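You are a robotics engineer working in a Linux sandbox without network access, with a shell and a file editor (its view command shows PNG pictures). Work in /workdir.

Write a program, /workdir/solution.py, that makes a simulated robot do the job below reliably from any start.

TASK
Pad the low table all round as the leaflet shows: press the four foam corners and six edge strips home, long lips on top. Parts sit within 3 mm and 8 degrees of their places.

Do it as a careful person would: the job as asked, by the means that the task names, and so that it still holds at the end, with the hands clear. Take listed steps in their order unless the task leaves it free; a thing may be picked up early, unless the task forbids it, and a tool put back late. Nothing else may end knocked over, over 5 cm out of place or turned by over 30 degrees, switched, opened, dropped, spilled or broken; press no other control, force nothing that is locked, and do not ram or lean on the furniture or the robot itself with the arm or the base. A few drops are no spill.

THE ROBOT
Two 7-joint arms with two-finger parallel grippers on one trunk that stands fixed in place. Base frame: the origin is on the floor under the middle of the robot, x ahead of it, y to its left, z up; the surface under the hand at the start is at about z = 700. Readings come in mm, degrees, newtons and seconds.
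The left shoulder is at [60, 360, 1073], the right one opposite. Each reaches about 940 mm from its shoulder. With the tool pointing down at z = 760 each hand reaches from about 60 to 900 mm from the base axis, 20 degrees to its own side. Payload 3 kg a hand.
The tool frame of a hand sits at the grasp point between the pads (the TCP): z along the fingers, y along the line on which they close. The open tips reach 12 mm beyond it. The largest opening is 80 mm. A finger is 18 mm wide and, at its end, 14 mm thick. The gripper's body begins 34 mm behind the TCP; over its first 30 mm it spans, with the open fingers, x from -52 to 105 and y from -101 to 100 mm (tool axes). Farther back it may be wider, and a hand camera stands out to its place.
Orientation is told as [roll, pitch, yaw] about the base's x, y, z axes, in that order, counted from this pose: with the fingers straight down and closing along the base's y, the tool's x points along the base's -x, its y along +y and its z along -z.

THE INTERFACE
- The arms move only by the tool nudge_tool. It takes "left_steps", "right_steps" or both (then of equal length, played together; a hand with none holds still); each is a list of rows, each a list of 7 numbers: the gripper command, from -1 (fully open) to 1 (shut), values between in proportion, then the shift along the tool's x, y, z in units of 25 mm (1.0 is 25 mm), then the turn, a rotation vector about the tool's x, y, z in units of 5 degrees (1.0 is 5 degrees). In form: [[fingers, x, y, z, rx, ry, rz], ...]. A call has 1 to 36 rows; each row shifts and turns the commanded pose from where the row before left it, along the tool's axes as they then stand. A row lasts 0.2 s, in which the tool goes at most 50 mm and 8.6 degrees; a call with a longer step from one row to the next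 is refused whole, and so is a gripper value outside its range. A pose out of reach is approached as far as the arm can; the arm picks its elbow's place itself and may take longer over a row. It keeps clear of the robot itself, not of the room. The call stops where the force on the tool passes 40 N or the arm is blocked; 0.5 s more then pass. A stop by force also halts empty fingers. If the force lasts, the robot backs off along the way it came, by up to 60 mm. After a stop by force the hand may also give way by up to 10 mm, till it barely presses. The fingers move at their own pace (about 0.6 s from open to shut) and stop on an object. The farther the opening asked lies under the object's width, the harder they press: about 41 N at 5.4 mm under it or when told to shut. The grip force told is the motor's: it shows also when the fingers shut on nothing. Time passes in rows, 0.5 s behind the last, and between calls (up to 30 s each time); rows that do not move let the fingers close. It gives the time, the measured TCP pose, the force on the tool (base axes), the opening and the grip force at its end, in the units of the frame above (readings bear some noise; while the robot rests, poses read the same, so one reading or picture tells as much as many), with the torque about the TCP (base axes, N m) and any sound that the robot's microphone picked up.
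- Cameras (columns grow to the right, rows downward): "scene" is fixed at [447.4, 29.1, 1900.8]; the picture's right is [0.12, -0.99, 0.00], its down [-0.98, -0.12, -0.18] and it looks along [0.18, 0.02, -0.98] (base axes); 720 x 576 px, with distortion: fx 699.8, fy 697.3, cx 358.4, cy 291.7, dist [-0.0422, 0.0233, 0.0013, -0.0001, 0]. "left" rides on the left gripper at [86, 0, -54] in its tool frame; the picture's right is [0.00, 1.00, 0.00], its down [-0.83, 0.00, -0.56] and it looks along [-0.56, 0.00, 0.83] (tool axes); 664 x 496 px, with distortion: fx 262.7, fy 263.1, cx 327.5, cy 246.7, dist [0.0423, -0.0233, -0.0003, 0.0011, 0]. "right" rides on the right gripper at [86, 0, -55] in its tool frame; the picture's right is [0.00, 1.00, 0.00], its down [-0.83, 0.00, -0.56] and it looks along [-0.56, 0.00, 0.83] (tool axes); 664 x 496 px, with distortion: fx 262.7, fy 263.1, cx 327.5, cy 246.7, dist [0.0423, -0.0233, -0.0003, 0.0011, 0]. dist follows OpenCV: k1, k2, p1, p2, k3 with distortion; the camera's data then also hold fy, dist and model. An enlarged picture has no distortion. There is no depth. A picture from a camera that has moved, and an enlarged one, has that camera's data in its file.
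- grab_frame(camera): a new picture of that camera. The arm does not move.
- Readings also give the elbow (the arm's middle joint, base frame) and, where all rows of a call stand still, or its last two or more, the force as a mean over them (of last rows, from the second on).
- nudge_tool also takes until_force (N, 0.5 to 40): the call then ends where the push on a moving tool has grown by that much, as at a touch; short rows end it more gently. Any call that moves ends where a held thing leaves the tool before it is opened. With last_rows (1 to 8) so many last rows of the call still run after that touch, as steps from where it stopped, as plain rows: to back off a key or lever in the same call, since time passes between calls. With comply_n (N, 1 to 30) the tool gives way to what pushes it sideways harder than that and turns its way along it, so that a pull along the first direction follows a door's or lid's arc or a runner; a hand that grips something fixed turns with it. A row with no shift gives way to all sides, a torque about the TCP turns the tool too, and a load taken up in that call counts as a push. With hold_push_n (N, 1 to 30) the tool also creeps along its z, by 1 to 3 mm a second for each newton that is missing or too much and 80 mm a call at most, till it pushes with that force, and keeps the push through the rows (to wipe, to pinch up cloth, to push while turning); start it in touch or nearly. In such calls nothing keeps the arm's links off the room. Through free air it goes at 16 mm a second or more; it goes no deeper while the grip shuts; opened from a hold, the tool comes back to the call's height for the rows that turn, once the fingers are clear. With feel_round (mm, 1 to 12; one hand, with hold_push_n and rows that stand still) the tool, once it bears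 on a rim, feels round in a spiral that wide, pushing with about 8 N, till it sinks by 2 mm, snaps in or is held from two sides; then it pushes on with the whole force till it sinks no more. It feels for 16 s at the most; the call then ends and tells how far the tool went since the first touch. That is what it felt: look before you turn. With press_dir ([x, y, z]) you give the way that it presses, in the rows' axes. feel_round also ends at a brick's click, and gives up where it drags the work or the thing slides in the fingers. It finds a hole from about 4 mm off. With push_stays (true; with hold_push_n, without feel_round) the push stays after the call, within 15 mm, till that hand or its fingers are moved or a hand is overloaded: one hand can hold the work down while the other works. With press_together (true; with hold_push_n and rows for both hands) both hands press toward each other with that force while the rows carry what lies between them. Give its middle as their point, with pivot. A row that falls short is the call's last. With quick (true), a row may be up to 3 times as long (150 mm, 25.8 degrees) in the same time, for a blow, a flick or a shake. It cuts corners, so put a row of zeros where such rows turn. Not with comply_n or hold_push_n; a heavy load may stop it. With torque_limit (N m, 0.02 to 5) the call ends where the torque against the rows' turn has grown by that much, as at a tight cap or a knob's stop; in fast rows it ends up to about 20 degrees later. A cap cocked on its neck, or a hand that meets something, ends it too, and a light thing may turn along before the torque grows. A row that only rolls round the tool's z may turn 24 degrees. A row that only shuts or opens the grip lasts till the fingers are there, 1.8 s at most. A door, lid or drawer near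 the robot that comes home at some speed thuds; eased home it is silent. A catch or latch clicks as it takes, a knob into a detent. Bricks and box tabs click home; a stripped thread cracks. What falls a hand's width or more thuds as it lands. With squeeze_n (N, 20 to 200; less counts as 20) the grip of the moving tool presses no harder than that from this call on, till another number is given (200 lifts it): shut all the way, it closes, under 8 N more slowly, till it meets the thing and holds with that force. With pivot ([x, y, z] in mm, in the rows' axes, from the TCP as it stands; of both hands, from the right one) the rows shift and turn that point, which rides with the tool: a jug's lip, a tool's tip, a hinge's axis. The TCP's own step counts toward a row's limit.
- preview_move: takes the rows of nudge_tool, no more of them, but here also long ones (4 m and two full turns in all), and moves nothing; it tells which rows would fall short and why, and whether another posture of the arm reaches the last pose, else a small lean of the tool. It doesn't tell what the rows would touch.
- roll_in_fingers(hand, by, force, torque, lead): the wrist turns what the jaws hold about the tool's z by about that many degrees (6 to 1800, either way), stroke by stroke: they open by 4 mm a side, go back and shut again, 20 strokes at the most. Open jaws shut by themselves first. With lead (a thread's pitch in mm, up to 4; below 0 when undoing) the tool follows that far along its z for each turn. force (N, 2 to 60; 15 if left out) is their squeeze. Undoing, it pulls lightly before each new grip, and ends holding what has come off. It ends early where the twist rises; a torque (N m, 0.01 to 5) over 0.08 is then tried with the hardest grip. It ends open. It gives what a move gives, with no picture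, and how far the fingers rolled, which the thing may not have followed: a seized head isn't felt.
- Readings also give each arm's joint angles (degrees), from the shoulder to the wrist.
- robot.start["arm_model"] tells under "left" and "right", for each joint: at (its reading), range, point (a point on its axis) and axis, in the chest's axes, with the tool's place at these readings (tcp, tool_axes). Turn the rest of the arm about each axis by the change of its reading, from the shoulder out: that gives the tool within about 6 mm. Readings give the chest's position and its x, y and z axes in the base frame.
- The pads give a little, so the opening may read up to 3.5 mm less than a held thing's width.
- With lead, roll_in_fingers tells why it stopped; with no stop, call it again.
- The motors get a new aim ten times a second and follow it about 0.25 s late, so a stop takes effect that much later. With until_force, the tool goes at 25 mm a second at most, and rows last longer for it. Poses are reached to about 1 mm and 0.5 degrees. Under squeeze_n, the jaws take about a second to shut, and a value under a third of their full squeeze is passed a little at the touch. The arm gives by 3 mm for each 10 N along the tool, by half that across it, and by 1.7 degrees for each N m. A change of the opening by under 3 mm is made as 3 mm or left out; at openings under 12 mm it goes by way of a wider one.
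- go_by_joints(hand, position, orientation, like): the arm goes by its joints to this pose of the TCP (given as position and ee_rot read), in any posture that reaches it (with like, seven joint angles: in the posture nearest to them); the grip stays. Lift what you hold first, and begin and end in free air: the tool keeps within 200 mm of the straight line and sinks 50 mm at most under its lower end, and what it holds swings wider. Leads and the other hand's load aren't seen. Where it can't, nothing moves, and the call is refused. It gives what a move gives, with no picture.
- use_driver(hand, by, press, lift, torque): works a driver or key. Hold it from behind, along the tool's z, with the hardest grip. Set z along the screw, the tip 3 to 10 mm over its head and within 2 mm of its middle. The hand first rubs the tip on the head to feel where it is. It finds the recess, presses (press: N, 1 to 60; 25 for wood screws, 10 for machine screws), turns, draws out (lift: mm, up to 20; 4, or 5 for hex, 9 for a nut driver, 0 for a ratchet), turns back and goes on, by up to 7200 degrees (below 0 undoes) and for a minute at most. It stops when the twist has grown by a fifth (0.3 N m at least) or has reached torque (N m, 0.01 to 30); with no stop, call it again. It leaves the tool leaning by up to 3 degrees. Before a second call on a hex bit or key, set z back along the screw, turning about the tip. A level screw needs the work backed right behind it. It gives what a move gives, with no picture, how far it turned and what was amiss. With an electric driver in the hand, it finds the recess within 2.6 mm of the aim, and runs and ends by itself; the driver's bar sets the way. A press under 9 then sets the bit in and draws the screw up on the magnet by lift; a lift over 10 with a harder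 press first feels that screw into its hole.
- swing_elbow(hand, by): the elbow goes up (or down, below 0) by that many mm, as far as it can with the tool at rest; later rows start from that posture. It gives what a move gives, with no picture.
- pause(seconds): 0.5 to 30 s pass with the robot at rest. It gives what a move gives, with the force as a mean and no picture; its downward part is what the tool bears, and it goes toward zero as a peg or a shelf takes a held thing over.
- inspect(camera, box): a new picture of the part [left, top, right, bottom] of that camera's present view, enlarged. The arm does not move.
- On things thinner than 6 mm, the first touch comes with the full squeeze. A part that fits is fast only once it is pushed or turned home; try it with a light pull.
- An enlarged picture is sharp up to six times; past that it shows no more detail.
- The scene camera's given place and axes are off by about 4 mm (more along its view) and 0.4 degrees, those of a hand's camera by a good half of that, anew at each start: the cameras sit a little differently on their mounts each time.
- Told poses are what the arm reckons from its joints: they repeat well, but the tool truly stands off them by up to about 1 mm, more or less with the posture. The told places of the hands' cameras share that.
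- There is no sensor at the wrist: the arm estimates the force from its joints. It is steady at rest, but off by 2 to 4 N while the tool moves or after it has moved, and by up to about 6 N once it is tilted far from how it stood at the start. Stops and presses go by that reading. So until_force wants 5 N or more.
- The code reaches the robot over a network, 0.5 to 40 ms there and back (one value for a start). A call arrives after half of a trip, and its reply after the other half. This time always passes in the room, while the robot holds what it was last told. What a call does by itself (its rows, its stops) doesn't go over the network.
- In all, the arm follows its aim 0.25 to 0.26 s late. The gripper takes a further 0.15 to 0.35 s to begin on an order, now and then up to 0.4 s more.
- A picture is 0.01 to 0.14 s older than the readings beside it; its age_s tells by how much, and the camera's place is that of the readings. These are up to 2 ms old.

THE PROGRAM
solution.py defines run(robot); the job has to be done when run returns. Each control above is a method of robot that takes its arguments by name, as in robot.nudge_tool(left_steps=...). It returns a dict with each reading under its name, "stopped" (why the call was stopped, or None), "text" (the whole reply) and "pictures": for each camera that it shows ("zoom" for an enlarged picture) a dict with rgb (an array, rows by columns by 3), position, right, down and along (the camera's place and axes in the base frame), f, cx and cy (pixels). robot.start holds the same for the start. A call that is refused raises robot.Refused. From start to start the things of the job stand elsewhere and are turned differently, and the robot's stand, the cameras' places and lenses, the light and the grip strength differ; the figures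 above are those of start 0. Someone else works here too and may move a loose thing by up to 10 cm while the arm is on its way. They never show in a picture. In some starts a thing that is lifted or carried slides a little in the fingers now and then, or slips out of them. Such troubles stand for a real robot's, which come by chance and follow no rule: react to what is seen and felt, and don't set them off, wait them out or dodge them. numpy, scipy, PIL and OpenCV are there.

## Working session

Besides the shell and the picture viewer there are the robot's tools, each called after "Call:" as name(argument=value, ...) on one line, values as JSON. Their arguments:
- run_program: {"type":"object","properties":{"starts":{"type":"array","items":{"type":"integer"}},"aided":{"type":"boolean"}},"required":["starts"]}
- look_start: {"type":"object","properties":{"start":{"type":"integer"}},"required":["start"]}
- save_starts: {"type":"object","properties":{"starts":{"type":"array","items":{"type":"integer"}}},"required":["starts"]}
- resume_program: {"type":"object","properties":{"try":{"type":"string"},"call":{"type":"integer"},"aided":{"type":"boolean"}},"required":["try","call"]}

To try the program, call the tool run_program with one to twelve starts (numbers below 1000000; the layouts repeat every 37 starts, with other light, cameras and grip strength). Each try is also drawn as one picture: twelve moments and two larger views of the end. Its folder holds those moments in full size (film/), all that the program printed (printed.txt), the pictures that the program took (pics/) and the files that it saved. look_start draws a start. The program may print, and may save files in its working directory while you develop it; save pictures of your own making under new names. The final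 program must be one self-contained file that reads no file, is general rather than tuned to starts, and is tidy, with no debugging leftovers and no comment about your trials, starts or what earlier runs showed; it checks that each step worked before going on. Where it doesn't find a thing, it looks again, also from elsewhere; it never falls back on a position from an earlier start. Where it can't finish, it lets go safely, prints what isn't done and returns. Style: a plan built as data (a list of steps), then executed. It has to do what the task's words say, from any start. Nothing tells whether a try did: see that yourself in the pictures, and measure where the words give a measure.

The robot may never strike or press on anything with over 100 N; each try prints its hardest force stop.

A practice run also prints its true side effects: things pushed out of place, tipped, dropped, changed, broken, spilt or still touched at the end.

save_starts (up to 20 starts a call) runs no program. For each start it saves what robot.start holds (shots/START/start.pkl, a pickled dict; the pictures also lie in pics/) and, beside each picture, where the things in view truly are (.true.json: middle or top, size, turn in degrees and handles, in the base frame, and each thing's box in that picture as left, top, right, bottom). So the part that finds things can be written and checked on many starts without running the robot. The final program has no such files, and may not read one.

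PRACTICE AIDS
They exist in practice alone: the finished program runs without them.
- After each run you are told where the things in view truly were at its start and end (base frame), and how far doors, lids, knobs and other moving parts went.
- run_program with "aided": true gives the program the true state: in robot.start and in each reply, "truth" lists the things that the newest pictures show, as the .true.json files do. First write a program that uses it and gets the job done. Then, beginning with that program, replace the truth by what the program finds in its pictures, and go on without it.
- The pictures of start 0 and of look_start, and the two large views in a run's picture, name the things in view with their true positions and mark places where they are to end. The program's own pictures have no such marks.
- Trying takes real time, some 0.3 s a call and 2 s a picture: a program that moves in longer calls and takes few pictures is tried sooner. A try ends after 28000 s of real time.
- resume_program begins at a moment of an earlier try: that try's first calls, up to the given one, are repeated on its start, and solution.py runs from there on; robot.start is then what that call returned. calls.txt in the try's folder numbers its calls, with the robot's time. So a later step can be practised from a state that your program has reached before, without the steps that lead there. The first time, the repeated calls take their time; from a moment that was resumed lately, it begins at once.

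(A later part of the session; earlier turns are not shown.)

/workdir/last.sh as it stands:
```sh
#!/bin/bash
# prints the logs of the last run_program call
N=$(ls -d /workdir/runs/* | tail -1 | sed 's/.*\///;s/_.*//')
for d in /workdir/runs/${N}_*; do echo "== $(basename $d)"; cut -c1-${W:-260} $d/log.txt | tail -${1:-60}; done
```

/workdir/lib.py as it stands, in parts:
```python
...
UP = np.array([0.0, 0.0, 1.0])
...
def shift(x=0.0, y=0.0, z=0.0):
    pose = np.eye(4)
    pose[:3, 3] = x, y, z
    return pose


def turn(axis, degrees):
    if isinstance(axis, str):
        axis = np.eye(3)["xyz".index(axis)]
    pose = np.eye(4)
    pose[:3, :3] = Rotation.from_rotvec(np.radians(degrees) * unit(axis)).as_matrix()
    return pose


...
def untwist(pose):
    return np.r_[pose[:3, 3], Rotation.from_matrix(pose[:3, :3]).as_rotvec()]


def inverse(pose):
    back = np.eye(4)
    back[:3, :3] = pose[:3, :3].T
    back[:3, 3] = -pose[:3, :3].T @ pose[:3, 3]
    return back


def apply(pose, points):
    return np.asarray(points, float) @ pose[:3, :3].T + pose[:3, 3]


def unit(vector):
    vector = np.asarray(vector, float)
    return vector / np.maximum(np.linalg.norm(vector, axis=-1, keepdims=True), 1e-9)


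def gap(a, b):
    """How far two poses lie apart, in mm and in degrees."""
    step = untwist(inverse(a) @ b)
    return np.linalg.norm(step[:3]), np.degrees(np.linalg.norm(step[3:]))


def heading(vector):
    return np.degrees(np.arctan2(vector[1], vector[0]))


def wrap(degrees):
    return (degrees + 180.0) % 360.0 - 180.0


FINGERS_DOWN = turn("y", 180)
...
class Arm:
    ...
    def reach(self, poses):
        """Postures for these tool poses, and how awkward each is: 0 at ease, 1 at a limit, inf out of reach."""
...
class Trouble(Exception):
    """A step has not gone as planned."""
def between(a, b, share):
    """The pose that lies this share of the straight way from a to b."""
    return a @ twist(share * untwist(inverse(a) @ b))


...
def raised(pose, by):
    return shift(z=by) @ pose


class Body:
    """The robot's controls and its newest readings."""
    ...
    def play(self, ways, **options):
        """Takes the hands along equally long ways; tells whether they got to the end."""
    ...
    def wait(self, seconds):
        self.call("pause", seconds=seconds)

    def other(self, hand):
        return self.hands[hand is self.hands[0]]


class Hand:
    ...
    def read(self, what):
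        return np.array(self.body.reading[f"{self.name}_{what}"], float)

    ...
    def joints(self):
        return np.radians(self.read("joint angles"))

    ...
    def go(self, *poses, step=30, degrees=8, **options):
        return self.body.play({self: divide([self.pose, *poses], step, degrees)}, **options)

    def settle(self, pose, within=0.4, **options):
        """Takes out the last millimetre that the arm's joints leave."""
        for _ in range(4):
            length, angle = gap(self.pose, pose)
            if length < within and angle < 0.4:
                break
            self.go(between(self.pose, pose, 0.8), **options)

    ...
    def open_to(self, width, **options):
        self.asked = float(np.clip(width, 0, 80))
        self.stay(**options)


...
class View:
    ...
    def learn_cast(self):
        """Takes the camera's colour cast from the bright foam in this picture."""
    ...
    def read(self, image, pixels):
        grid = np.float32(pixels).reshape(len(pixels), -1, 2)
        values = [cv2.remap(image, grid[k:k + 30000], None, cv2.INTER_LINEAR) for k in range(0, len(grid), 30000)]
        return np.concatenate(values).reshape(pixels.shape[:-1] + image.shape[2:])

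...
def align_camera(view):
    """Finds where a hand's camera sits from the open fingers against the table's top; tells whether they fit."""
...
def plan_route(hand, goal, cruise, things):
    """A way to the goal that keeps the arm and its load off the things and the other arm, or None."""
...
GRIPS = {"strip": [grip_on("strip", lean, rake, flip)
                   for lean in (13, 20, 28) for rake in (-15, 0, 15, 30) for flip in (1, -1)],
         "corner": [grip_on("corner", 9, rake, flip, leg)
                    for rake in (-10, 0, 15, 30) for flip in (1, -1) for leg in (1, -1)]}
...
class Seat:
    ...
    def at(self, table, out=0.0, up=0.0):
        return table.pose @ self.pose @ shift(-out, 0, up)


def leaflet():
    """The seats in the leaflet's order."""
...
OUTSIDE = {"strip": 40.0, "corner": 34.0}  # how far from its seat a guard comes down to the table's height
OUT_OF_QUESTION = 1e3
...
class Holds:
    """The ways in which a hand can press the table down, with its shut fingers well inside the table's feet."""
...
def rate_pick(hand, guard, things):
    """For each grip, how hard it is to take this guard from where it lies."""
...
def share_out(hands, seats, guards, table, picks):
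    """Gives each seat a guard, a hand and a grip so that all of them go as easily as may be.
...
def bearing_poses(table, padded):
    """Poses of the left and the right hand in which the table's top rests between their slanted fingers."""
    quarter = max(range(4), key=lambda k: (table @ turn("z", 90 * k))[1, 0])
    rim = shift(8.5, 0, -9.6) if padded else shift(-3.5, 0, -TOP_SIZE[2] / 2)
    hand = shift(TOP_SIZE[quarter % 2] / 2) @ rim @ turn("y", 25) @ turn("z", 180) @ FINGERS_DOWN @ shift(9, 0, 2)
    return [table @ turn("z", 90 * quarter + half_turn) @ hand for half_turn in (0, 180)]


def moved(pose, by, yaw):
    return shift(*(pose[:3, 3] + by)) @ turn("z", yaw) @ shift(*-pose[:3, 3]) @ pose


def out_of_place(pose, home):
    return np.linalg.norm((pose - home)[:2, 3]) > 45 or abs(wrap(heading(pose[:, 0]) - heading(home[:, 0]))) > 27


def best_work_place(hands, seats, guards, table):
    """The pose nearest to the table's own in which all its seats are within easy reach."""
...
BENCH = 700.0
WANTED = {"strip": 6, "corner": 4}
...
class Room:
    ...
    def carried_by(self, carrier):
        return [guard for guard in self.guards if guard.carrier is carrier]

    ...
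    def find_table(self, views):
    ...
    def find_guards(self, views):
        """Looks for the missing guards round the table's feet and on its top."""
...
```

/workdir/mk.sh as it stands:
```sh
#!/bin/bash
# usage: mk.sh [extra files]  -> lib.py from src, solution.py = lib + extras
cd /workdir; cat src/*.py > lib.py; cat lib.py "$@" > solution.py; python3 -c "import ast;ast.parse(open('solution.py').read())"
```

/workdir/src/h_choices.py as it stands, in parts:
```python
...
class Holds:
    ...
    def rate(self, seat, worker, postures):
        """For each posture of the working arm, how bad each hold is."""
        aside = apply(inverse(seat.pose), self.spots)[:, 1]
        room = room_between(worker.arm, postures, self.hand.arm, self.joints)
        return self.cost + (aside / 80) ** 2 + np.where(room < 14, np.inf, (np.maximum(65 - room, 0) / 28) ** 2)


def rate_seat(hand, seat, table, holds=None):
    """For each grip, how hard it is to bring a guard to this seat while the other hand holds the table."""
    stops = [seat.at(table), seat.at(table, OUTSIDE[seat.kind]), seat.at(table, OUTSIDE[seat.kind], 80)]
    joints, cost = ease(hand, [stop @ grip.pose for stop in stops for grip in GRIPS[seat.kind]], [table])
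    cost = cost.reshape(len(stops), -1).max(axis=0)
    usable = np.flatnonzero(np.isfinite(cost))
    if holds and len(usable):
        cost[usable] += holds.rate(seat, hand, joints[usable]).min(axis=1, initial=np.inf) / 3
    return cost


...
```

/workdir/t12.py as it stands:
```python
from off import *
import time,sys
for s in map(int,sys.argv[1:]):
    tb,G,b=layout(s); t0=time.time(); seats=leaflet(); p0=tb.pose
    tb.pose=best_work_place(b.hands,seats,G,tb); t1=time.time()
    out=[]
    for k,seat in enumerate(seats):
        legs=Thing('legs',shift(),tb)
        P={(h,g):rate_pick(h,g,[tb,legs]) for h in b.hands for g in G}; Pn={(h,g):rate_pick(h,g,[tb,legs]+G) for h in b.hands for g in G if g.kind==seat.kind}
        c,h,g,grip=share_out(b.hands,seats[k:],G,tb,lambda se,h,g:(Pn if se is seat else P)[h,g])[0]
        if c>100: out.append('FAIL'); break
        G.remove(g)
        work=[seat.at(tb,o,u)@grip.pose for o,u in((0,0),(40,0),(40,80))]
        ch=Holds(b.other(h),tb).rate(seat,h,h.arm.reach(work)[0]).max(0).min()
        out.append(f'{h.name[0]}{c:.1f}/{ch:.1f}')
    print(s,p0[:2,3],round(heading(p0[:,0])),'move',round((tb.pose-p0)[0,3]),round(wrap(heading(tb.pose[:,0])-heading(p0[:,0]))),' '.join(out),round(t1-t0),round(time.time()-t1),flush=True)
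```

```bash
cd /workdir && python3 - <<'E'
s=open('src/h_choices.py').read()
s=s.replace('''        cost[usable] += holds.rate(seat, hand, joints[usable]).min(axis=1, initial=np.inf) / 3
''','''        low, _, high = joints.reshape(len(stops), -1, 7)[:, usable]
        worst = np.maximum(holds.rate(seat, hand, low), holds.rate(seat, hand, high))
        cost[usable] += worst.min(axis=1, initial=np.inf) / 3
''')
open('src/h_choices.py','w').write(s)
E
./mk.sh; export OMP_NUM_THREADS=1; (python3 t12.py $(seq 0 2 36) > /tmp/a.txt 2>&1 & python3 t12.py $(seq 1 2 35) > /tmp/b.txt 2>&1; wait); sort -n /tmp/a.txt /tmp/b.txt
```

```text
Still running in the background as job /tmp/bash_jobs.1000/793d41b52e0a (pid 4197).
```

```bash
cd /workdir; cat /tmp/bash_jobs.1000/793d41b52e0a/rc 2>/dev/null; sort -n /tmp/a.txt /tmp/b.txt; ls src; cat src/h_choices.py | head -60
```

```text
0 [609.  77.] -1 move -40 23 r1.4/0.7 r0.3/0.4 r0.6/0.5 r0.4/0.6 l0.2/0.5 l1.0/0.6 l0.9/0.3 r0.5/0.3 l0.3/0.9 l0.8/0.8 13 18
1 [583.  67.] 8 move -40 12 r0.6/0.6 r0.6/0.4 r0.5/0.5 r0.5/0.6 l0.2/0.5 l1.2/0.6 l0.6/0.3 r0.5/0.3 l0.4/1.0 l0.8/0.7 20 18
2 [678.  41.] 91 move -150 0 l0.5/0.5 r0.2/0.5 l0.8/1.8 r1.1/1.7 l0.9/0.5 r0.8/0.5 l0.2/0.3 r0.4/0.3 r0.3/0.9 l0.3/0.8 30 19
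3 [652.  85.] -175 move -120 0 r0.9/2.0 l0.2/0.5 l0.9/0.9 l0.8/0.6 l1.3/3.5 r0.3/0.5 r0.1/0.3 l1.1/0.5 r0.5/0.6 r0.8/0.6 25 19
4 [546.  28.] 170 move -20 12 l1.3/0.5 l0.2/0.5 l0.5/0.6 l0.2/0.6 r1.1/0.5 r0.2/0.5 r0.4/0.3 l1.5/0.3 r0.4/0.6 r0.4/0.5 16 20
5 [660.  80.] -90 move -120 0 r0.6/0.5 l0.9/0.5 r0.8/1.7 r0.4/1.1 r0.2/0.5 l0.2/0.5 r0.4/0.3 l0.2/0.3 l1.0/1.5 l0.4/1.0 22 16
6 [560. -14.] 4 move -20 -23 r0.2/0.4 r0.7/0.6 r0.4/1.0 r0.7/0.8 l0.4/0.6 l0.6/0.5 r0.9/0.3 l0.9/0.3 l0.4/0.5 l0.4/0.6 24 19
7 [609. -53.] -18 move -65 0 r0.2/0.5 r1.0/0.5 r0.4/0.9 r0.7/0.7 l0.5/0.6 l0.5/0.5 r0.8/0.3 l0.6/0.3 l0.4/0.6 l0.4/0.6 25 18
8 [607. -32.] 94 move -40 0 l0.2/0.5 r0.2/0.5 l1.2/1.5 r1.1/0.9 l0.5/0.5 r0.5/0.5 l0.3/0.3 r0.2/0.3 r0.3/0.9 l0.5/1.4 28 17
9 [617.  47.] -173 move -65 12 l1.0/0.6 l0.2/0.5 l0.7/0.7 l0.3/0.8 r0.6/0.4 r0.6/0.6 r0.6/0.3 l1.0/0.3 r0.4/0.6 r0.4/0.5 20 18
10 [650. 153.] -8 move -120 0 l0.8/5.4 r0.3/0.5 r0.6/0.8 r0.6/0.9 l0.2/0.5 r1.0/2.3 l1.0/1.1 r2.3/0.3 l0.2/0.6 l1.8/0.5 20 16
11 [557.  68.] -173 move 0 12 l1.1/0.6 l0.2/0.5 l0.7/0.7 l0.4/0.9 r0.5/0.4 r0.8/0.6 r0.5/0.3 l0.9/0.3 r0.4/0.6 r0.4/0.5 12 17
12 [605. 126.] -9 move -40 12 r0.4/0.5 r0.3/0.5 r0.3/0.6 r0.4/0.6 l0.2/0.5 l1.4/0.5 l1.6/0.5 r0.2/0.6 l0.2/0.6 l0.3/0.6 26 16
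13 [577.  43.] 171 move -40 23 l1.2/0.5 l0.2/0.5 l0.7/0.7 l0.3/0.7 r0.8/0.5 r0.3/0.6 r0.5/0.3 l0.9/0.3 r0.4/0.6 r0.4/0.5 28 18
14 [710. -20.] -90 move -150 0 r0.8/0.5 l0.6/0.5 l0.6/0.8 r0.9/2.0 r0.2/0.5 l0.2/0.5 r0.2/0.3 l0.3/0.3 r1.0/1.2 l1.3/0.5 25 16
15 [637. -66.] -180 move -90 -23 l0.5/0.5 r1.5/2.6 l0.7/0.9 l0.4/0.6 l0.3/0.7 r0.2/0.4 l0.6/0.3 r0.6/0.3 r0.9/0.8 r0.4/0.5 26 17
16 [560.  87.] -16 move 0 23 r0.4/0.5 r0.5/0.5 r0.5/0.6 r0.4/0.6 l0.2/0.5 l1.4/0.5 l1.4/0.3 r0.1/0.3 l0.2/0.6 l0.5/0.6 21 17
17 [637.  66.] -171 move -90 12 l1.1/0.6 l0.1/0.4 l0.8/0.8 l0.3/1.0 r0.5/0.4 r0.6/0.7 r0.6/0.3 l1.3/0.3 r0.5/0.6 r1.9/0.5 29 18
18 [594.  46.] 14 move -40 12 r1.1/0.7 r0.5/0.4 r0.6/0.5 r0.4/0.6 l0.2/0.5 l0.8/0.6 l0.5/0.3 r0.8/0.3 l0.3/0.9 l0.8/0.8 24 18
19 [556.  26.] 160 move -20 0 l0.8/0.5 l0.4/0.5 l0.3/0.6 l0.2/0.6 r0.5/0.6 r0.2/0.4 l1.3/0.3 r1.3/0.3 r0.7/0.6 r0.3/0.9 22 18
20 [688.  24.] 98 move -150 0 l0.2/0.5 r0.2/0.5 l0.6/1.1 r1.2/0.8 l1.0/0.5 r0.6/0.5 l0.8/0.3 r0.7/0.3 r0.3/0.8 l0.5/1.4 27 18
21 [606.   1.] 179 move -65 23 l0.7/0.6 l0.2/0.5 l0.7/0.8 l0.4/0.9 r0.8/0.5 r0.4/0.6 r1.1/0.3 l0.9/0.3 r0.3/0.6 r0.3/0.6 27 16
22 [547.  56.] 18 move 0 0 r0.5/0.6 r0.6/0.4 r0.5/0.5 r0.4/0.6 l0.2/0.5 l1.1/0.5 l0.8/0.3 r0.5/0.3 l0.3/0.9 l0.7/0.7 3 18
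23 [660.  30.] -90 move -120 -12 r1.0/0.5 l0.6/0.5 l0.8/1.6 r0.6/0.8 r0.2/0.5 l0.2/0.5 r0.4/0.3 l0.2/0.3 r0.5/0.6 l0.9/0.8 30 16
24 [652.  20.] -168 move -90 12 l0.6/0.6 l0.4/0.5 l0.7/0.7 l0.3/0.8 r0.5/0.4 r0.8/0.6 r0.9/0.3 l1.1/0.3 r0.3/0.6 r0.3/0.6 26 16
25 [661.  76.] 150 move -90 -23 l0.2/0.5 r1.2/0.6 l0.5/0.8 l0.4/0.6 l1.1/0.7 r0.2/0.5 l0.9/0.3 r0.7/0.3 r0.5/1.3 r0.5/0.9 35 17
26 [532. 159.] -179 move 0 0 r0.8/1.9 l0.4/0.5 l0.9/0.8 l0.2/0.6 r0.3/0.5 l0.9/5.8 r0.2/0.6 l0.7/0.8 r0.3/0.6 r0.2/0.7 2 18
27 [626. 193.] -5 move -90 12 l0.8/3.9 r0.2/0.5 r0.6/1.1 r0.4/0.7 l0.2/0.5 r1.0/2.0 l0.5/0.5 r0.1/0.3 l0.2/0.6 l0.7/0.6 20 16
28 [570.  72.] 85 move -40 0 l0.2/0.5 r0.2/0.5 l0.9/0.7 l1.0/1.6 l0.8/0.5 r0.8/0.5 l0.1/0.3 r0.3/0.3 r0.4/1.2 r0.5/1.1 8 19
29 [608. 128.] -92 move -40 12 r0.2/0.5 l1.1/0.5 r0.8/1.8 r0.3/0.9 r0.2/0.5 l0.2/0.5 r0.4/0.3 l0.4/0.3 l0.9/1.4 l0.3/0.8 22 16
30 [669. 262.] -179 move -120 -12 l1.2/0.5 l0.2/0.6 l0.5/0.8 l0.3/0.6 r0.2/0.5 l0.5/3.0 r0.8/2.3 l1.1/2.4 r0.4/1.1 r0.4/0.6 24 17
31 [655. 149.] -168 move -120 -12 r1.0/2.6 l0.2/0.5 l0.8/0.8 l0.2/0.6 r0.3/0.5 l1.0/6.1 r0.3/0.8 l0.9/1.1 r0.2/0.6 r0.3/0.6 31 19
32 [692. 174.] -11 move -150 12 l1.0/6.2 r0.2/0.5 r0.5/0.8 r0.4/0.6 l0.2/0.5 r1.1/3.6 l0.9/0.5 r0.4/1.0 l0.2/0.6 l0.5/0.6 21 16
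33 [629. -70.] 174 move -90 -23 l0.4/0.4 r0.7/1.6 l0.7/0.9 l0.4/0.6 l0.2/0.8 r0.2/0.5 l0.8/0.3 r0.4/0.3 r1.1/0.8 r0.4/0.5 33 19
34 [668.  37.] -3 move -120 23 r0.5/0.6 r0.7/0.4 r0.5/0.5 r0.4/0.6 l0.1/0.4 l0.9/0.6 l0.8/0.3 r0.7/0.3 l0.3/0.9 l0.7/0.7 21 19
36 [710.  80.] -90 move -150 12 r0.3/0.5 l1.2/0.5 r0.9/1.9 r0.3/0.8 r0.2/0.5 l0.5/0.5 r0.4/0.3 l0.3/0.3 l1.0/1.2 l0.2/0.6 21 16
a_geometry.py
b_arms.py
c_body.py
d_things.py
e_sight.py
ee_search.py
f_routes.py
g_grips.py
h_choices.py
i_room.py


# ---------------------------------------------------------------- choosing

OUTSIDE = {"strip": 40.0, "corner": 34.0}  # how far from its seat a guard comes down to the table's height
OUT_OF_QUESTION = 1e3
NEAREST_FOOT = 365.0  # no foot of the table is set down nearer to the robot, where the bench ends


def ease(hand, poses, things, opening=None):
    """Postures for these tool poses, and how awkward or tight each is."""
    poses = np.asarray(poses).reshape(-1, 4, 4)
    joints, cost = np.zeros((len(poses), 7)), np.full(len(poses), np.inf)
    near = np.linalg.norm(apply_each(poses, (0, 0, -207)) - hand.arm.points[0], axis=1) < 830
    if near.any():
        joints[near], cost[near] = hand.arm.reach(poses[near])
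    near = np.isfinite(cost)
    if near.any():
        room = room_for_arm(hand.arm, poses[near], joints[near], things)
        if opening is not None:
            room = np.minimum(room, 10 + room_for(spread_over(poses[near], finger_shell(opening)), things))
        cost[near] += np.where(room < 5, np.inf, (np.maximum(16 - room, 0) / 10) ** 2)
    return joints, cost


class Holds:
    """The ways in which a hand can press the table down, with its shut fingers well inside the table's feet."""

    def __init__(self, hand, table, things=()):
        spots = [(x, y, 0) for x in (-120, -45, 45, 120) for y in (-65, 65)] + [(-120, 0, 0), (120, 0, 0)]
        options = list(itertools.product(spots, range(0, 360, 30), (-14, 4, 22)))
        tools = [turn("z", yaw) @ turn("y", lean) @ FINGERS_DOWN for _, yaw, lean in options]
        heights = TOP_SIZE[2] / 2 - spread_over(tools, finger_shell(0))[..., 2].min(axis=1)
        poses = np.array([table.pose @ shift(x, y, z) @ tool for ((x, y, _), *_), z, tool in zip(options, heights, tools)])
        joints, cost = ease(hand, poses, things, 0)
        cost += [(lean / 35) ** 2 + (spot[0] / 220) ** 2 + (spot[1] / 130) ** 2 for spot, _, lean in options]
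        usable = cost < 1.8
        self.hand, self.poses, self.joints, self.cost = hand, poses[usable], joints[usable], cost[usable]
        self.spots = np.array([spot for spot, *_ in options])[usable]

    def rate(self, seat, worker, postures):
        """For each posture of the working arm, how bad each hold is."""
        aside = apply(inverse(seat.pose), self.spots)[:, 1]
        room = room_between(worker.arm, postures, self.hand.arm, self.joints)
        return self.cost + (aside / 80) ** 2 + np.where(room < 14, np.inf, (np.maximum(65 - room, 0) / 28) ** 2)


def rate_seat(hand, seat, table, holds=None):
    """For each grip, how hard it is to bring a guard to this seat while the other hand holds the table."""
    stops = [seat.at(table), seat.at(table, OUTSIDE[seat.kind]), seat.at(table, OUTSIDE[seat.kind], 80)]
    joints, cost = ease(hand, [stop @ grip.pose for stop in stops for grip in GRIPS[seat.kind]], [table])
    cost = cost.reshape(len(stops), -1).max(axis=0)
    usable = np.flatnonzero(np.isfinite(cost))
    if holds and len(usable):
        low, _, high = joints.reshape(len(stops), -1, 7)[:, usable]
        worst = np.maximum(holds.rate(seat, hand, low), holds.rate(seat, hand, high))
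        cost[usable] += worst.min(axis=1, initial=np.inf) / 3
    return cost
```

```bash
cd /workdir && cat > src/j_job.py <<'E'


# ---------------------------------------------------------------- the job

# Places for the left hand's camera (mirrored for the right one), with the hand's yaw and pitch.
LOOKOUTS = [((600, 350, 1220), 0, 24), ((740, 480, 1130), -80, 14), ((520, 250, 1200), -50, 40),
            ((480, 430, 1120), -30, 5)]
LIP_OVER = {"strip": 18.0, "corner": 23.0}  # how far out the long lip lies over the top, the short one not yet under it
GIVE = np.array([0.13, 0.13, 0.26])  # mm for each newton, along the tool's axes


def lookout(hand, eye, yaw, pitch):
    side = hand.arm.side
    return shift(*np.multiply(eye, (1, side, 1))) @ turn("z", yaw * side) @ turn("y", pitch) @ FINGERS_DOWN @ shift(-86, 0, 54)


class Job:
    def __init__(self, robot):
        self.body = Body(robot)
        self.hands = self.body.hands
        self.room = Room(self.body)
        self.seats = leaflet()
        self.filled = {}
        self.holder = None
        self.home = None

    @property
    def table(self):
        return self.room.table

    @property
    def loose(self):
        return self.room.carried_by(None)

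    @property
    def open_seats(self):
        return [seat for seat in self.seats if seat not in self.filled]

    # ---- getting about

    def check(self, arrived):
        if not arrived:
            raise Trouble(self.body.reading["stopped"])

    def move(self, hand, *poses, **options):
        self.check(hand.go(*poses, **options))

    def travel(self, hand, goal, may_shoo=True):
        if hand is self.holder:
            self.let_table_go()
        cruise = self.table.pose[2, 3] + 95 if self.table else BENCH + 400
        way = plan_route(hand, goal, cruise, self.room.things)
        if way is None and may_shoo:
            self.park(self.body.other(hand))
            way = plan_route(hand, goal, cruise, self.room.things)
        if way is None:
            raise Trouble(f"the {hand.name} hand has no free way")
        self.check(self.body.play({hand: way}))

    def park(self, hand):
        side = hand.arm.side
        self.travel(hand, shift(470, 520 * side, 1080) @ turn("z", -65 * side) @ FINGERS_DOWN, may_shoo=False)

    # ---- looking round

    def look_round(self, places):
        """Takes pictures from one lookout after the other until the table and all guards are found."""
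        views = []
        for place in places:
            for hand in self.hands:
                hand.asked = hand.asked if self.room.carried_by(hand) else 80
                self.travel(hand, lookout(hand, *place))
            views += [self.room.look(hand) for hand in self.hands]
            yield views

    def survey(self):
        for views in self.look_round(LOOKOUTS):
            for view in views[-2:]:
                view.learn_cast()
            if self.room.find_table(views):
                break
        else:
            raise Trouble("the table is nowhere to be seen")
        views = views + [self.align(hand) for hand in self.hands]
        mounts = {camera: (0.3,) * 6 for camera in self.room.cameras.values()}
        fit({self.table: (10, 10, 10, 4, 4, 4), **mounts}, views, self.room.things)
        self.home = self.table.pose
        self.room.find_guards(views)
        fit({**{thing: (5, 5, 5, 1.5, 1.5, 3) for thing in [self.table, *self.loose]}, **mounts}, views, self.room.things, (4, 2))
        if any(map(self.room.missing, WANTED)):
            self.search()

    def align(self, hand):
        """Shows the camera its own open fingers against the table's top."""
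        for yaw in (45, 10, 80):
            pose = turn("z", -yaw * hand.arm.side) @ turn("y", 28) @ FINGERS_DOWN
            self.travel(hand, shift(*self.table.pose[:3, 3]) @ pose @ shift(68, 0, -43))
            view = self.room.look(hand)
            aligned = align_camera(view)
            self.park(hand)
            if aligned:
                return view
            view.camera.pose = shift()
        return view

    def search(self):
        """Finds the table and the loose guards anew."""
        self.room.guards = [guard for guard in self.room.guards if guard.carrier]
        for views in self.look_round(LOOKOUTS):
            if self.room.find_table(views):
                self.room.find_guards(views)
                if not any(map(self.room.missing, WANTED)):
                    return

    # ---- carrying the table

    def carry_table(self, goal, padded):
        """Lifts the table between both hands and sets it down at the goal."""
        poses = bearing_poses(self.table.pose, padded)
        outward = [unit((pose - self.table.pose)[:3, 3] * (1, 1, 0)) for pose in poses]
        for hand, pose, way in zip(self.hands, poses, outward):
            hand.asked = 70
            self.travel(hand, shift(*20 * way + 70 * UP) @ pose)
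        before = self.table.pose
        if not self.room.find_table([self.room.look(hand) for hand in self.hands]) or gap(before, self.table.pose)[0] > 8:
            raise Trouble("the table is not where it was")
        for hand, pose, way in zip(self.hands, poses, outward):
            self.move(hand, shift(*20 * way) @ pose, step=8, until_force=12)
        unloaded = [hand.force for hand in self.hands]
        try:
            self.both([shift(*-21.5 * way) for way in outward], step=3)
            if min((hand.force - free) @ way for hand, free, way in zip(self.hands, unloaded, outward)) < 4:
                raise Trouble("the hands have not met the table's edges")
            self.both([shift(z=30)] * 2, step=5)
            across = goal @ inverse(self.table.pose)
            self.both([across] * 2, step=8, pivot=self.table.pose)
            self.table.pose = goal
            outward = [across[:3, :3] @ way for way in outward]
            self.both([shift(z=-46)] * 2, step=4)
        finally:
            self.both([shift(*22 * way) for way in outward], step=3)
            self.both([shift(z=130)] * 2, step=30)
        if not self.room.find_table([self.room.look(hand) for hand in self.hands]):
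            raise Trouble("the table is not where it was set down")

    def both(self, motions, step, pivot=shift()):
        """Moves both hands at once, each by its motion in the base frame."""
        count = int(np.ceil(max(gap(hand.pose, motion @ hand.pose)[0] for hand, motion in zip(self.hands, motions)) / step))
        self.check(self.body.play({
            hand: [between(pivot, motion @ pivot, (k + 1) / count) @ inverse(pivot) @ hand.pose for k in range(count)]
            for hand, motion in zip(self.hands, motions)}))

    def bring_within_reach(self):
        goal = best_work_place(self.hands, self.open_seats, self.loose, self.table)
        if gap(goal, self.table.pose) > (1, 1) or gap(goal, self.table.pose)[1] > 1:
            self.carry_table(goal, padded=False)

    def put_table_back(self):
        if not self.open_seats and out_of_place(self.table.pose, self.home):
            yaw = wrap(heading(self.home[:, 0]) - heading(self.table.pose[:, 0]))
            self.carry_table(moved(self.table.pose, (self.home - self.table.pose)[:3, 3] * (1, 1, 0), yaw), padded=True)
            if out_of_place(self.table.pose, self.home):
                raise Trouble("the table is not back in its place")

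    # ---- holding the table down

    def hold_table(self, worker, seat, in_hand):
        """Has the other hand press the table down, clear of the worker's way to the seat."""
        hand, out = self.body.other(worker), OUTSIDE[seat.kind]
        work = [seat.at(self.table, *stop) @ inverse(in_hand) for stop in ((0, 0), (out, 0), (out, 80))]
        holds = Holds(hand, self.table, self.loose)
        cost = holds.rate(seat, worker, worker.arm.reach(work)[0]).max(axis=0)
        if not np.isfinite(cost.min(initial=np.inf)):
            raise Trouble("there is no room to hold the table down")
        if hand is self.holder and any(np.less(gap(hand.pose, pose), (12, 4)).all() for pose in holds.poses[cost < cost.min() + 0.6]):
            return
        spot = inverse(self.table.pose) @ holds.poses[cost.argmin()]
        hand.asked = 0
        self.travel(hand, raised(self.table.pose @ spot, 90))
        self.follow_table([self.room.look(hand)], 25)
        self.move(hand, raised(self.table.pose @ spot, 10))
        free = hand.force
        self.holder = hand
        if hand.go(raised(self.table.pose @ spot, -15), step=5, until_force=8):
            raise Trouble("the holding hand has not met the table")
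        for _ in range(6):
            lacking = 24 * UP - (hand.force - free)
            if np.linalg.norm(lacking) < 5:
                break
            self.move(hand, hand.pose @ shift(*-GIVE * (lacking @ hand.pose[:3, :3])), step=2)

    def let_table_go(self):
        hand, self.holder = self.holder, None
        self.move(hand, raised(hand.pose, 50), step=10)

    def follow_table(self, views, within):
        before = self.table.pose
        if not self.room.find_table(views) or gap(before, self.table.pose)[0] > within:
            raise Trouble("the table is not where it was")

    # ---- taking a guard

    def choose(self, seat):
        fixed = [thing for thing in self.room.things if thing not in self.loose]
        now = {pair: rate_pick(*pair, self.room.things) for pair in itertools.product(self.hands, self.loose)}
        later = {pair: rate_pick(*pair, fixed) for pair in now}
        seats = self.open_seats
        cost, *choice = share_out(self.hands, seats, self.loose, self.table,
                                  lambda each, *pair: (now if each is seat else later)[pair])[seats.index(seat)]
        if cost >= OUT_OF_QUESTION:
            raise Trouble(f"no {seat.kind} can be brought there")
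        return choice

    def confirm(self, guard, views):
        if not self.room.refit(guard, views, (8, 8, 4, 1.5, 1.5, 6)):
            self.room.guards.remove(guard)
            raise Trouble(f"the {guard.kind} is not where it was")

    def fetch(self, seat):
        hand, guard, grip = self.choose(seat)
        hand.asked = min(80, grip.width + 14)
        self.travel(hand, raised(guard.pose @ grip.pose, 135))
        views = [self.room.look(hand)]
        self.confirm(guard, views)
        self.hold_table(hand, seat, inverse(grip.pose))
        self.travel(hand, raised(guard.pose @ grip.pose, 135))
        self.move(hand, raised(guard.pose @ grip.pose, 35))
        self.confirm(guard, views + [self.room.look(hand)])
        goal = guard.pose @ grip.pose
        self.move(hand, raised(goal, 22), goal, step=5, until_force=10)
        hand.settle(goal)
        hand.open_to(grip.width - 6.5)
        self.body.wait(1.5)
        guard.carrier, guard.pose, guard.width = hand, inverse(grip.pose), grip.width
        self.move(hand, raised(hand.pose, 20), step=5)
        self.move(hand, raised(hand.pose, 70))
        self.check_grip(guard, self.room.look(hand))
        return guard

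    def check_grip(self, guard, view):
        if not self.room.refit(guard, [view], (3, 3, 3, 6, 6, 6), (20, 10, 5, 3, 2)):
            self.room.guards.remove(guard)
            raise Trouble(f"the {guard.kind} is not in the fingers")

    # ---- pressing it on

    def aim(self, guard, seat, out, up):
        return seat.at(self.table, out, up) @ inverse(guard.pose)

    def line_up(self, guard, seat):
        """Brings the long lip over the table's top, correcting by a picture at each stop."""
        hand, out = guard.carrier, OUTSIDE[seat.kind]
        self.travel(hand, self.aim(guard, seat, out, 80))
        self.hold_table(hand, seat, guard.pose)
        views = []
        for stop in ((out, 25), (out, 2.5), (out - 11, 2.5), (LIP_OVER[seat.kind], 2.5)):
            views.append(self.room.look(hand))
            self.check_grip(guard, views[-1])
            self.follow_table(views, 15)
            self.move(hand, self.aim(guard, seat, *stop), step=5, until_force=10)
            hand.settle(self.aim(guard, seat, *stop), until_force=10)
        views.append(self.room.look(hand))
        self.check_grip(guard, views[-1])
        self.follow_table(views, 15)

    def push_home(self, hand, goal, way):
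        """Pushes to the goal and on until a snap is heard or the push is firm; tells whether it snapped."""
        self.body.sounds.clear()
        free = hand.force
        hand.go(shift(*-2 * way) @ goal, step=2, until_force=12)
        for _ in range(14):
            if self.snapped or (free - hand.force) @ way > 24 or (hand.pose - goal)[:3, 3] @ way > 6:
                break
            hand.go(shift(*way) @ hand.pose)
        return self.snapped

    @property
    def snapped(self):
        return any("snap" in sound for sound in self.body.sounds)

    def pad(self, seat):
        held = [guard for hand in self.hands for guard in self.room.carried_by(hand)]
        guard = held[0] if held else self.fetch(seat)
        hand = guard.carrier
        self.line_up(guard, seat)
        level = self.aim(guard, seat, LIP_OVER[seat.kind], -0.3)
        hand.go(level, step=2, until_force=10)
        hand.settle(level, until_force=10)
        way = seat.at(self.table)[:3, 0]
        if not self.push_home(hand, self.aim(guard, seat, 0, -0.3), way):
            hand.go(shift(*-(OUTSIDE[seat.kind] - 10) * way) @ hand.pose, step=4)
            raise Trouble(f"the {seat.kind} has not snapped on")
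        hand.open_to(guard.width + 12)
        guard.carrier, guard.pose = self.table, seat.pose
        self.filled[seat] = guard
        self.move(hand, raised(hand.pose, 70), step=15)
        self.room.refit(guard, [self.room.look(hand)], (2, 2, 2, 3, 3, 3))
        guard.pose = seat.pose

    # ---- ending a step that went wrong, and the job

    def recover(self):
        if self.holder:
            self.let_table_go()
        if self.table and any(map(self.room.missing, WANTED)):
            self.search()

    def withdraw(self):
        for hand in self.hands:
            self.park(hand)


def run(robot):
    job = Job(robot)
    plan = [("find the table and the guards", job.survey, ()),
            ("bring the table within reach", job.bring_within_reach, ()),
            *((f"press on {seat.name}", job.pad, (seat,)) for seat in job.seats),
            ("put the table back", job.put_table_back, ()),
            ("take the hands away", job.withdraw, ())]
    for number, (what, step, arguments) in enumerate(plan):
        for attempt in range(4):
            try:
                if attempt:
                    job.recover()
                step(*arguments)
                break
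            except Trouble as trouble:
                print(f"{what}: {trouble}")
        else:
            print("Not done:", "; ".join(what for what, *_ in plan[number:]))
            return
E
cat > hook.py <<'E'


# ---- dev hooks
import pickle, traceback
np.set_printoptions(precision=1, suppress=True, linewidth=220)
LOG = open('log.txt', 'w'); REC = []; JOB = []
def log(*a): print(*[np.round(x, 2) if isinstance(x, (float, np.floating)) else x for x in a], file=LOG, flush=True)
def six(p):
    t = untwist(p); return np.r_[t[:3], np.degrees(t[3:])]
def nameof(c): return None if c is None else getattr(c, 'name', 'table')
def truth_of(b, thing):
    c = [t for t in b.reading.get('truth', []) if thing.kind in t['name'] and 'size' in t and ('foam' in t['name'] or thing.kind == 'table')]
    if not c: return ''
    p = apply(thing.place, (0, 0, -67.2) if thing.kind == 'table' else (0, 0, 0))
    t = min(c, key=lambda t: np.linalg.norm(t['centre'] - p))
    yaw = heading(thing.place[:, 1 if thing.kind != 'table' else 0])
    return f"err {(p - t['centre']) @ thing.place[:3, :3]} dyaw {(yaw - t['yaw'] + 90) % 180 - 90:.1f} tilt {np.degrees(np.arccos(thing.place[2, 2])):.1f}/{t['tilt']}"
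_call = Body.call
def call(self, control, **k):
    self.n = getattr(self, 'n', 0) + 1
    r = _call(self, control, **k)
    heard = [l for l in r['text'].splitlines() if l.startswith('heard')]
    if r['stopped'] or heard: log(f'    #{self.n}', (r['stopped'] or '')[:110], heard)
    return r
Body.call = call
_look = Room.look
def look(self, hand):
    v = _look(self, hand); v.n = self.body.n
    REC.append(dict(n=v.n, hand=hand.name, reading={k: x for k, x in self.body.reading.items() if k not in ('pictures', 'text')},
                    things=[(t.kind, t.pose, nameof(t.carrier), t.width) for t in self.things],
                    cams={h.name: (c.pose, c.cast) for h, c in self.cameras.items()}))
    return v
Room.look = look
_fit = fit; LAST = [None]
def fit(*a, **k):
    LAST[0] = _fit(*a, **k); return LAST[0]
_refit = Room.refit
def refit(self, thing, views, *a, **k):
    p = thing.pose; ok = _refit(self, thing, views, *a, **k)
    log(f'  #{self.body.n} fit', thing.kind, nameof(thing.carrier), 'ok' if ok else 'FAIL', f'{LAST[0][0]:.2f} {LAST[0][1]}', 'moved', six(inverse(p) @ thing.pose), truth_of(self.body, thing),
        f'open {thing.carrier.opening:.1f} {thing.carrier.read("gripper_force"):.1f}N' if isinstance(thing.carrier, Hand) else '')
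    return ok
Room.refit = refit
def trace(name, after=None):
    f = getattr(Job, name)
    def g(self, *a, **k):
        if not JOB: JOB.append(self)
        if not after: log(f'#{getattr(self.body, "n", 0)} t={self.body.reading["time"]:.0f}', name, *[getattr(x, 'name', '') for x in a])
        try: r = f(self, *a, **k)
        except Trouble as e: log('  TROUBLE in', name, str(e)[:150]); raise
        if after: log(f'  #{self.body.n}', name, *after(self, r, *a))
        return r
    setattr(Job, name, g)
for n in ('survey', 'search', 'bring_within_reach', 'put_table_back', 'pad', 'recover', 'withdraw'): trace(n)
trace('survey', lambda j, r: [six(c.pose) for c in j.room.cameras.values()] + [len(j.loose), j.table.pose[:3, 3], truth_of(j.body, j.table)])
trace('choose', lambda j, r, s: [r[0].name, r[1].pose[:3, 3], 'grip', GRIPS[s.kind].index(r[2])])
trace('hold_table', lambda j, r, w, *a: [j.holder.force, apply(inverse(j.table.pose), j.holder.pose[:3, 3])])
trace('both', lambda j, r, *a: [h.force for h in j.hands] + [truth_of(j.body, j.table)])
trace('push_home', lambda j, r, h, goal, way: [r, 'past', (h.pose - goal)[:3, 3] @ way, 'F', h.force @ way, h.force])
_run = run
def run(robot):
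    try: _run(robot)
    except Exception: log(traceback.format_exc()); raise
    finally: pickle.dump(REC, open('rec.pkl', 'wb'))
E
./mk.sh hook.py
```

```text
(no output)
```

Call:
run_program(starts=[22,36], aided=true)

```text
start 22: the program ran to its end; ended at 144 s after 91 calls; force stops 2, the hardest at 40 N; side effects: low table is still touched; picture: runs/019_start22/film.png
truly, at the start (base frame, mm): low table middle [547.0, 56.0, 780.0], turned 18.0 degrees; foam corner piece middle [568.0, 305.0, 732.0], turned 41.0 degrees; foam corner piece middle [567.0, -256.0, 732.0], turned 44.0 degrees; foam corner piece middle [567.0, -354.0, 732.0], turned 47.0 degrees; foam corner piece middle [566.0, 399.0, 732.0], turned 50.0 degrees; foam edge strip middle [661.0, 365.0, 732.0], turned -88.0 degrees; foam edge strip middle [661.0, -305.0, 732.0], turned -93.0 degrees; foam edge strip middle [733.0, 365.0, 732.0], turned -91.0 degrees; foam edge strip middle [733.0, -305.0, 732.0], turned -88.0 degrees; foam edge strip middle [805.0, 365.0, 732.0], turned -93.0 degrees; foam edge strip middle [805.0, -305.0, 732.0], turned -91.0 degrees
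truly, at the end (base frame, mm): low table middle [547.0, 56.0, 780.0], turned 18.0 degrees; foam corner piece middle [568.0, 305.0, 732.0], turned 41.0 degrees; foam corner piece middle [567.0, -256.0, 732.0], turned 44.0 degrees; foam corner piece middle [569.0, -353.0, 732.0], turned 47.0 degrees; foam edge strip middle [661.0, 365.0, 732.0], turned -88.0 degrees; foam edge strip middle [661.0, -305.0, 732.0], turned -93.0 degrees; foam edge strip middle [733.0, 365.0, 732.0], turned -91.0 degrees; foam edge strip middle [733.0, -305.0, 732.0], turned -88.0 degrees; foam edge strip middle [805.0, 365.0, 732.0], turned -93.0 degrees; foam edge strip middle [805.0, -305.0, 732.0], turned -91.0 degrees; sponge middle [522.0, -485.0, 716.0]; spare corner guard middle [559.0, -589.0, 719.0], turned -134.0 degrees; dark work board middle [785.0, 30.0, 707.0], turned -90.0 degrees; guard tray middle [605.0, -645.0, 717.0], turned -90.0 degrees; spare corner guard middle [652.0, -703.0, 719.0], turned 44.0 degrees; spray bottle middle [790.0, -695.0, 835.0], turned 80.0 degrees
press on one corner of the first long side: the corner is not where it was
press on one corner of the first long side: the corner is not where it was
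press on one corner of the first long side: the corner is not in the fingers
press on one corner of the first long side: the corner is not where it was
Not done: press on one corner of the first long side; press on the other corner of the first long side; press on one strip of the first long side; press on the other strip of the first long side; press on one corner of the second long side; press on the other corner of the second long side; press on the strip of one short side; press on the strip of the other short side; press on one strip of the second long side; press on the other strip of the second long side; put the table back; take the hands away

start 36: the program ran to its end; ended at 56 s after 36 calls; force stops 0; side effects: none; picture: runs/019_start36/film.png
truly, at the start (base frame, mm): low table middle [710.0, 80.0, 788.0], turned -90.0 degrees; foam corner piece middle [618.0, 355.0, 732.0], turned 41.0 degrees; foam corner piece middle [617.0, -206.0, 732.0], turned 44.0 degrees; foam corner piece middle [617.0, -304.0, 732.0], turned 47.0 degrees; foam corner piece middle [616.0, 449.0, 732.0], turned 50.0 degrees; foam edge strip middle [711.0, 415.0, 732.0], turned -88.0 degrees; foam edge strip middle [711.0, -255.0, 732.0], turned -93.0 degrees; foam edge strip middle [783.0, 415.0, 732.0], turned -91.0 degrees; foam edge strip middle [783.0, -255.0, 732.0], turned -88.0 degrees; foam edge strip middle [855.0, 415.0, 732.0], turned -93.0 degrees; foam edge strip middle [855.0, -255.0, 732.0], turned -91.0 degrees; sponge middle [572.0, -435.0, 716.0]
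truly, at the end (base frame, mm): low table middle [710.0, 80.0, 788.0], turned -90.0 degrees; foam corner piece middle [618.0, 355.0, 732.0], turned 41.0 degrees; foam corner piece middle [617.0, -206.0, 732.0], turned 44.0 degrees; foam corner piece middle [617.0, -304.0, 732.0], turned 47.0 degrees; foam corner piece middle [616.0, 449.0, 732.0], turned 50.0 degrees; foam edge strip middle [711.0, 415.0, 732.0], turned -88.0 degrees; foam edge strip middle [711.0, -255.0, 732.0], turned -93.0 degrees; foam edge strip middle [783.0, 415.0, 732.0], turned -91.0 degrees; foam edge strip middle [783.0, -255.0, 732.0], turned -88.0 degrees; foam edge strip middle [855.0, 415.0, 732.0], turned -93.0 degrees; foam edge strip middle [855.0, -255.0, 732.0], turned -91.0 degrees; spray bottle trigger middle [833.0, -681.0, 925.0], turned to -0.0 degrees (shut 0.0, open 20.0); sponge middle [572.0, -435.0, 716.0]
truly, parts that move: spray bottle trigger turns from 0 (shut) to 20 (open) degrees: -0 at the start, -0 to -0 on the way, -0 at the end
find the table and the guards: the right hand has no free way
find the table and the guards: the right hand has no free way
find the table and the guards: the right hand has no free way
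find the table and the guards: the right hand has no free way
Not done: find the table and the guards; bring the table within reach; press on one corner of the first long side; press on the other corner of the first long side; press on one strip of the first long side; press on the other strip of the first long side; press on one corner of the second long side; press on the other corner of the second long side; press on the strip of one short side; press on the strip of the other short side; press on one strip of the second long side; press on the other strip of the second long side; put the table back; take the hands away
```

```bash
cd /workdir && ./last.sh 70
```

```text
== 019_start22
#0 t=0 survey
  #4 fit table None ok 0.90 232 moved [-7.6  5.9  1.3  1.3 -3.2 -0.6] err [ 0.8  5.8 -0. ] dyaw -0.2 tilt 3.5/3 
  #10 survey [ 0.7 -0.5 -6.3  0.1 -0.2 -0.2] [-1.2 -1.8 -0.1 -0.2 -0.  -0.1] 10 [543.2  54.7 848.6] err [-0.3 -0.4  1.5] dyaw 0.1 tilt 3.2/3
#10 t=20 bring_within_reach
#10 t=20 pad one corner of the first long side
  #10 choose right [ 565.9 -353.9  735.8] grip 3
  #12 fit corner None ok 0.61 58 moved [-0.4 -1.1 -3.4  0.3  0.  -0.3] err [ 0.5 -0.4  0.4] dyaw 0.1 tilt 0.3/90 
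  #14 fit table None ok 0.93 126 moved [ 1.   0.6  0.2 -0.  -0.  -0. ] err [0.7 0.2 1.7] dyaw 0.1 tilt 3.2/3 
    #16 stopped in row 5 (left hand): the force on the tool changed by as much as was asked; the commanded pose now li []
  #22 hold_table [ 0.1  1.  23.6] [45.7 65.  18.7]
  #25 fit corner None FAIL 0.52 116 moved [0. 0. 0. 0. 0. 0.] err [ 0.5 -0.4  0.4] dyaw 0.1 tilt 0.3/90 
  TROUBLE in pad the corner is not where it was
#25 t=46 recover
#26 t=48 search
  #30 fit table None ok 0.98 266 moved [-0.8 -0.6  0.4 -0.   0.1  0. ] err [-0.2 -0.5  2.1] dyaw 0.1 tilt 3.1/3 
#30 t=54 pad one corner of the first long side
  #30 choose right [ 566.2 -353.4  736.4] grip 3
  #32 fit corner None ok 0.61 59 moved [-0.3 -0.3 -3.4  0.2 -0.1  0. ] err [ 0.6 -0.2  1. ] dyaw 0.0 tilt 0.8/90 
  #34 fit table None ok 0.95 128 moved [ 0.4  0.7 -0.4  0.1 -0.1  0. ] err [0.3 0.3 1.7] dyaw 0.1 tilt 3.2/3 
    #36 stopped in row 4 (left hand): the force on the tool passed its limit at 40 N (the readings are from after the  []
  #41 hold_table [ 0.3  0.9 21.6] [45.1 64.7 18.7]
  #44 fit corner None FAIL 0.51 119 moved [0. 0. 0. 0. 0. 0.] err [ 0.6 -0.2  1. ] dyaw 0.0 tilt 0.8/90 
  TROUBLE in pad the corner is not where it was
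#44 t=75 recover
#45 t=77 search
  #49 fit table None ok 0.98 264 moved [-0.4 -0.7 -0.3 -0.2  0.1 -0. ] err [-0.2 -0.6  1.4] dyaw 0.1 tilt 3.1/3 
#49 t=83 pad one corner of the first long side
  #49 choose right [ 566.3 -353.3  734.3] grip 3
  #51 fit corner None ok 0.60 59 moved [-0.6 -0.4 -1.7  0.2 -0.   0.3] err [ 0.5 -0.4  0.6] dyaw 0.0 tilt 0.3/90 
  #53 fit table None ok 0.94 126 moved [ 0.8  0.7  0.   0.2 -0.1 -0. ] err [0.8 0.2 1.4] dyaw 0.1 tilt 3.2/3 
    #55 stopped in row 4 (left hand): the force on the tool passed its limit at 40 N (the readings are from after the  []
  #59 hold_table [-0.5  1.2 20.2] [45.5 64.1 19. ]
  #62 fit corner None ok 0.57 135 moved [-0.2 -0.3 -0.1 -0.  -0.1 -0.3] err [ 0.3 -0.7  0.5] dyaw -0.2 tilt 0.2/90 
  #72 fit corner right FAIL 0.49 42 moved [0. 0. 0. 0. 0. 0.] err [-0.7 -0.5 -0.3] dyaw 0.1 tilt 0.5/90 open 62.1 1.5N
  TROUBLE in pad the corner is not in the fingers
#72 t=116 recover
#73 t=117 search
    #75  ['heard: thud']
  #77 fit table None ok 0.98 265 moved [-0.5 -0.8 -0.1 -0.2  0.1 -0. ] err [ 0.1 -0.8  1.3] dyaw 0.1 tilt 3.1/3 
#77 t=123 pad one corner of the first long side
  #77 choose right [ 568.4 -352.5  735.6] grip 3
  #79 fit corner None ok 0.61 59 moved [-0.6 -0.7 -3.2  0.2  0.1  0. ] err [ 0.2 -0.7  0.4] dyaw 0.1 tilt 0.7/90 
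  #81 fit table None ok 0.93 124 moved [ 0.4  0.8 -0.   0.1 -0.2  0. ] err [0.7 0.1 1.3] dyaw 0.1 tilt 3.2/3 
    #83 stopped in row 4 (left hand): the force on the tool changed by as much as was asked; the commanded pose now li []
  #88 hold_table [-1.5 -0.5 22.2] [45.8 64.4 19.2]
  #91 fit corner None FAIL 0.53 123 moved [0. 0. 0. 0. 0. 0.] err [ 0.2 -0.7  0.4] dyaw 0.1 tilt 0.7/90 
  TROUBLE in pad the corner is not where it was
== 019_start36
#0 t=0 survey
  #4 fit table None ok 0.76 203 moved [ 2.9  5.4  8.9  0.3 -0.8  0.5] err [ 3.9 -0.2 -0.4] dyaw -0.0 tilt 0.9/0 
  TROUBLE in survey the right hand has no free way
  TROUBLE in survey the right hand has no free way
#8 t=12 recover
#8 t=12 search
  #12 fit table None ok 0.90 240 moved [-1.5  1.   2.3 -0.5  0.  -0. ] err [2.3 0.2 2. ] dyaw -0.0 tilt 0.8/0 
#12 t=17 survey
  #16 fit table None ok 0.90 244 moved [-0.  -0.1 -0.2 -0.   0.1  0. ] err [2.2 0.1 1.8] dyaw -0.0 tilt 0.7/0 
  TROUBLE in survey the right hand has no free way
  TROUBLE in survey the right hand has no free way
#20 t=30 recover
#20 t=30 survey
  #24 fit table None ok 0.87 231 moved [ 0.2 -0.1 -0.3  0.  -0.1  0. ] err [2.6 0.  1.4] dyaw 0.0 tilt 0.8/0 
  TROUBLE in survey the right hand has no free way
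  TROUBLE in survey the right hand has no free way
#28 t=43 recover
#28 t=43 survey
  #32 fit table None ok 0.91 244 moved [ 0.1  0.3 -0.  -0.1 -0.  -0. ] err [2.7 0.2 1.4] dyaw 0.0 tilt 0.9/0 
  TROUBLE in survey the right hand has no free way
  TROUBLE in survey the right hand has no free way
```

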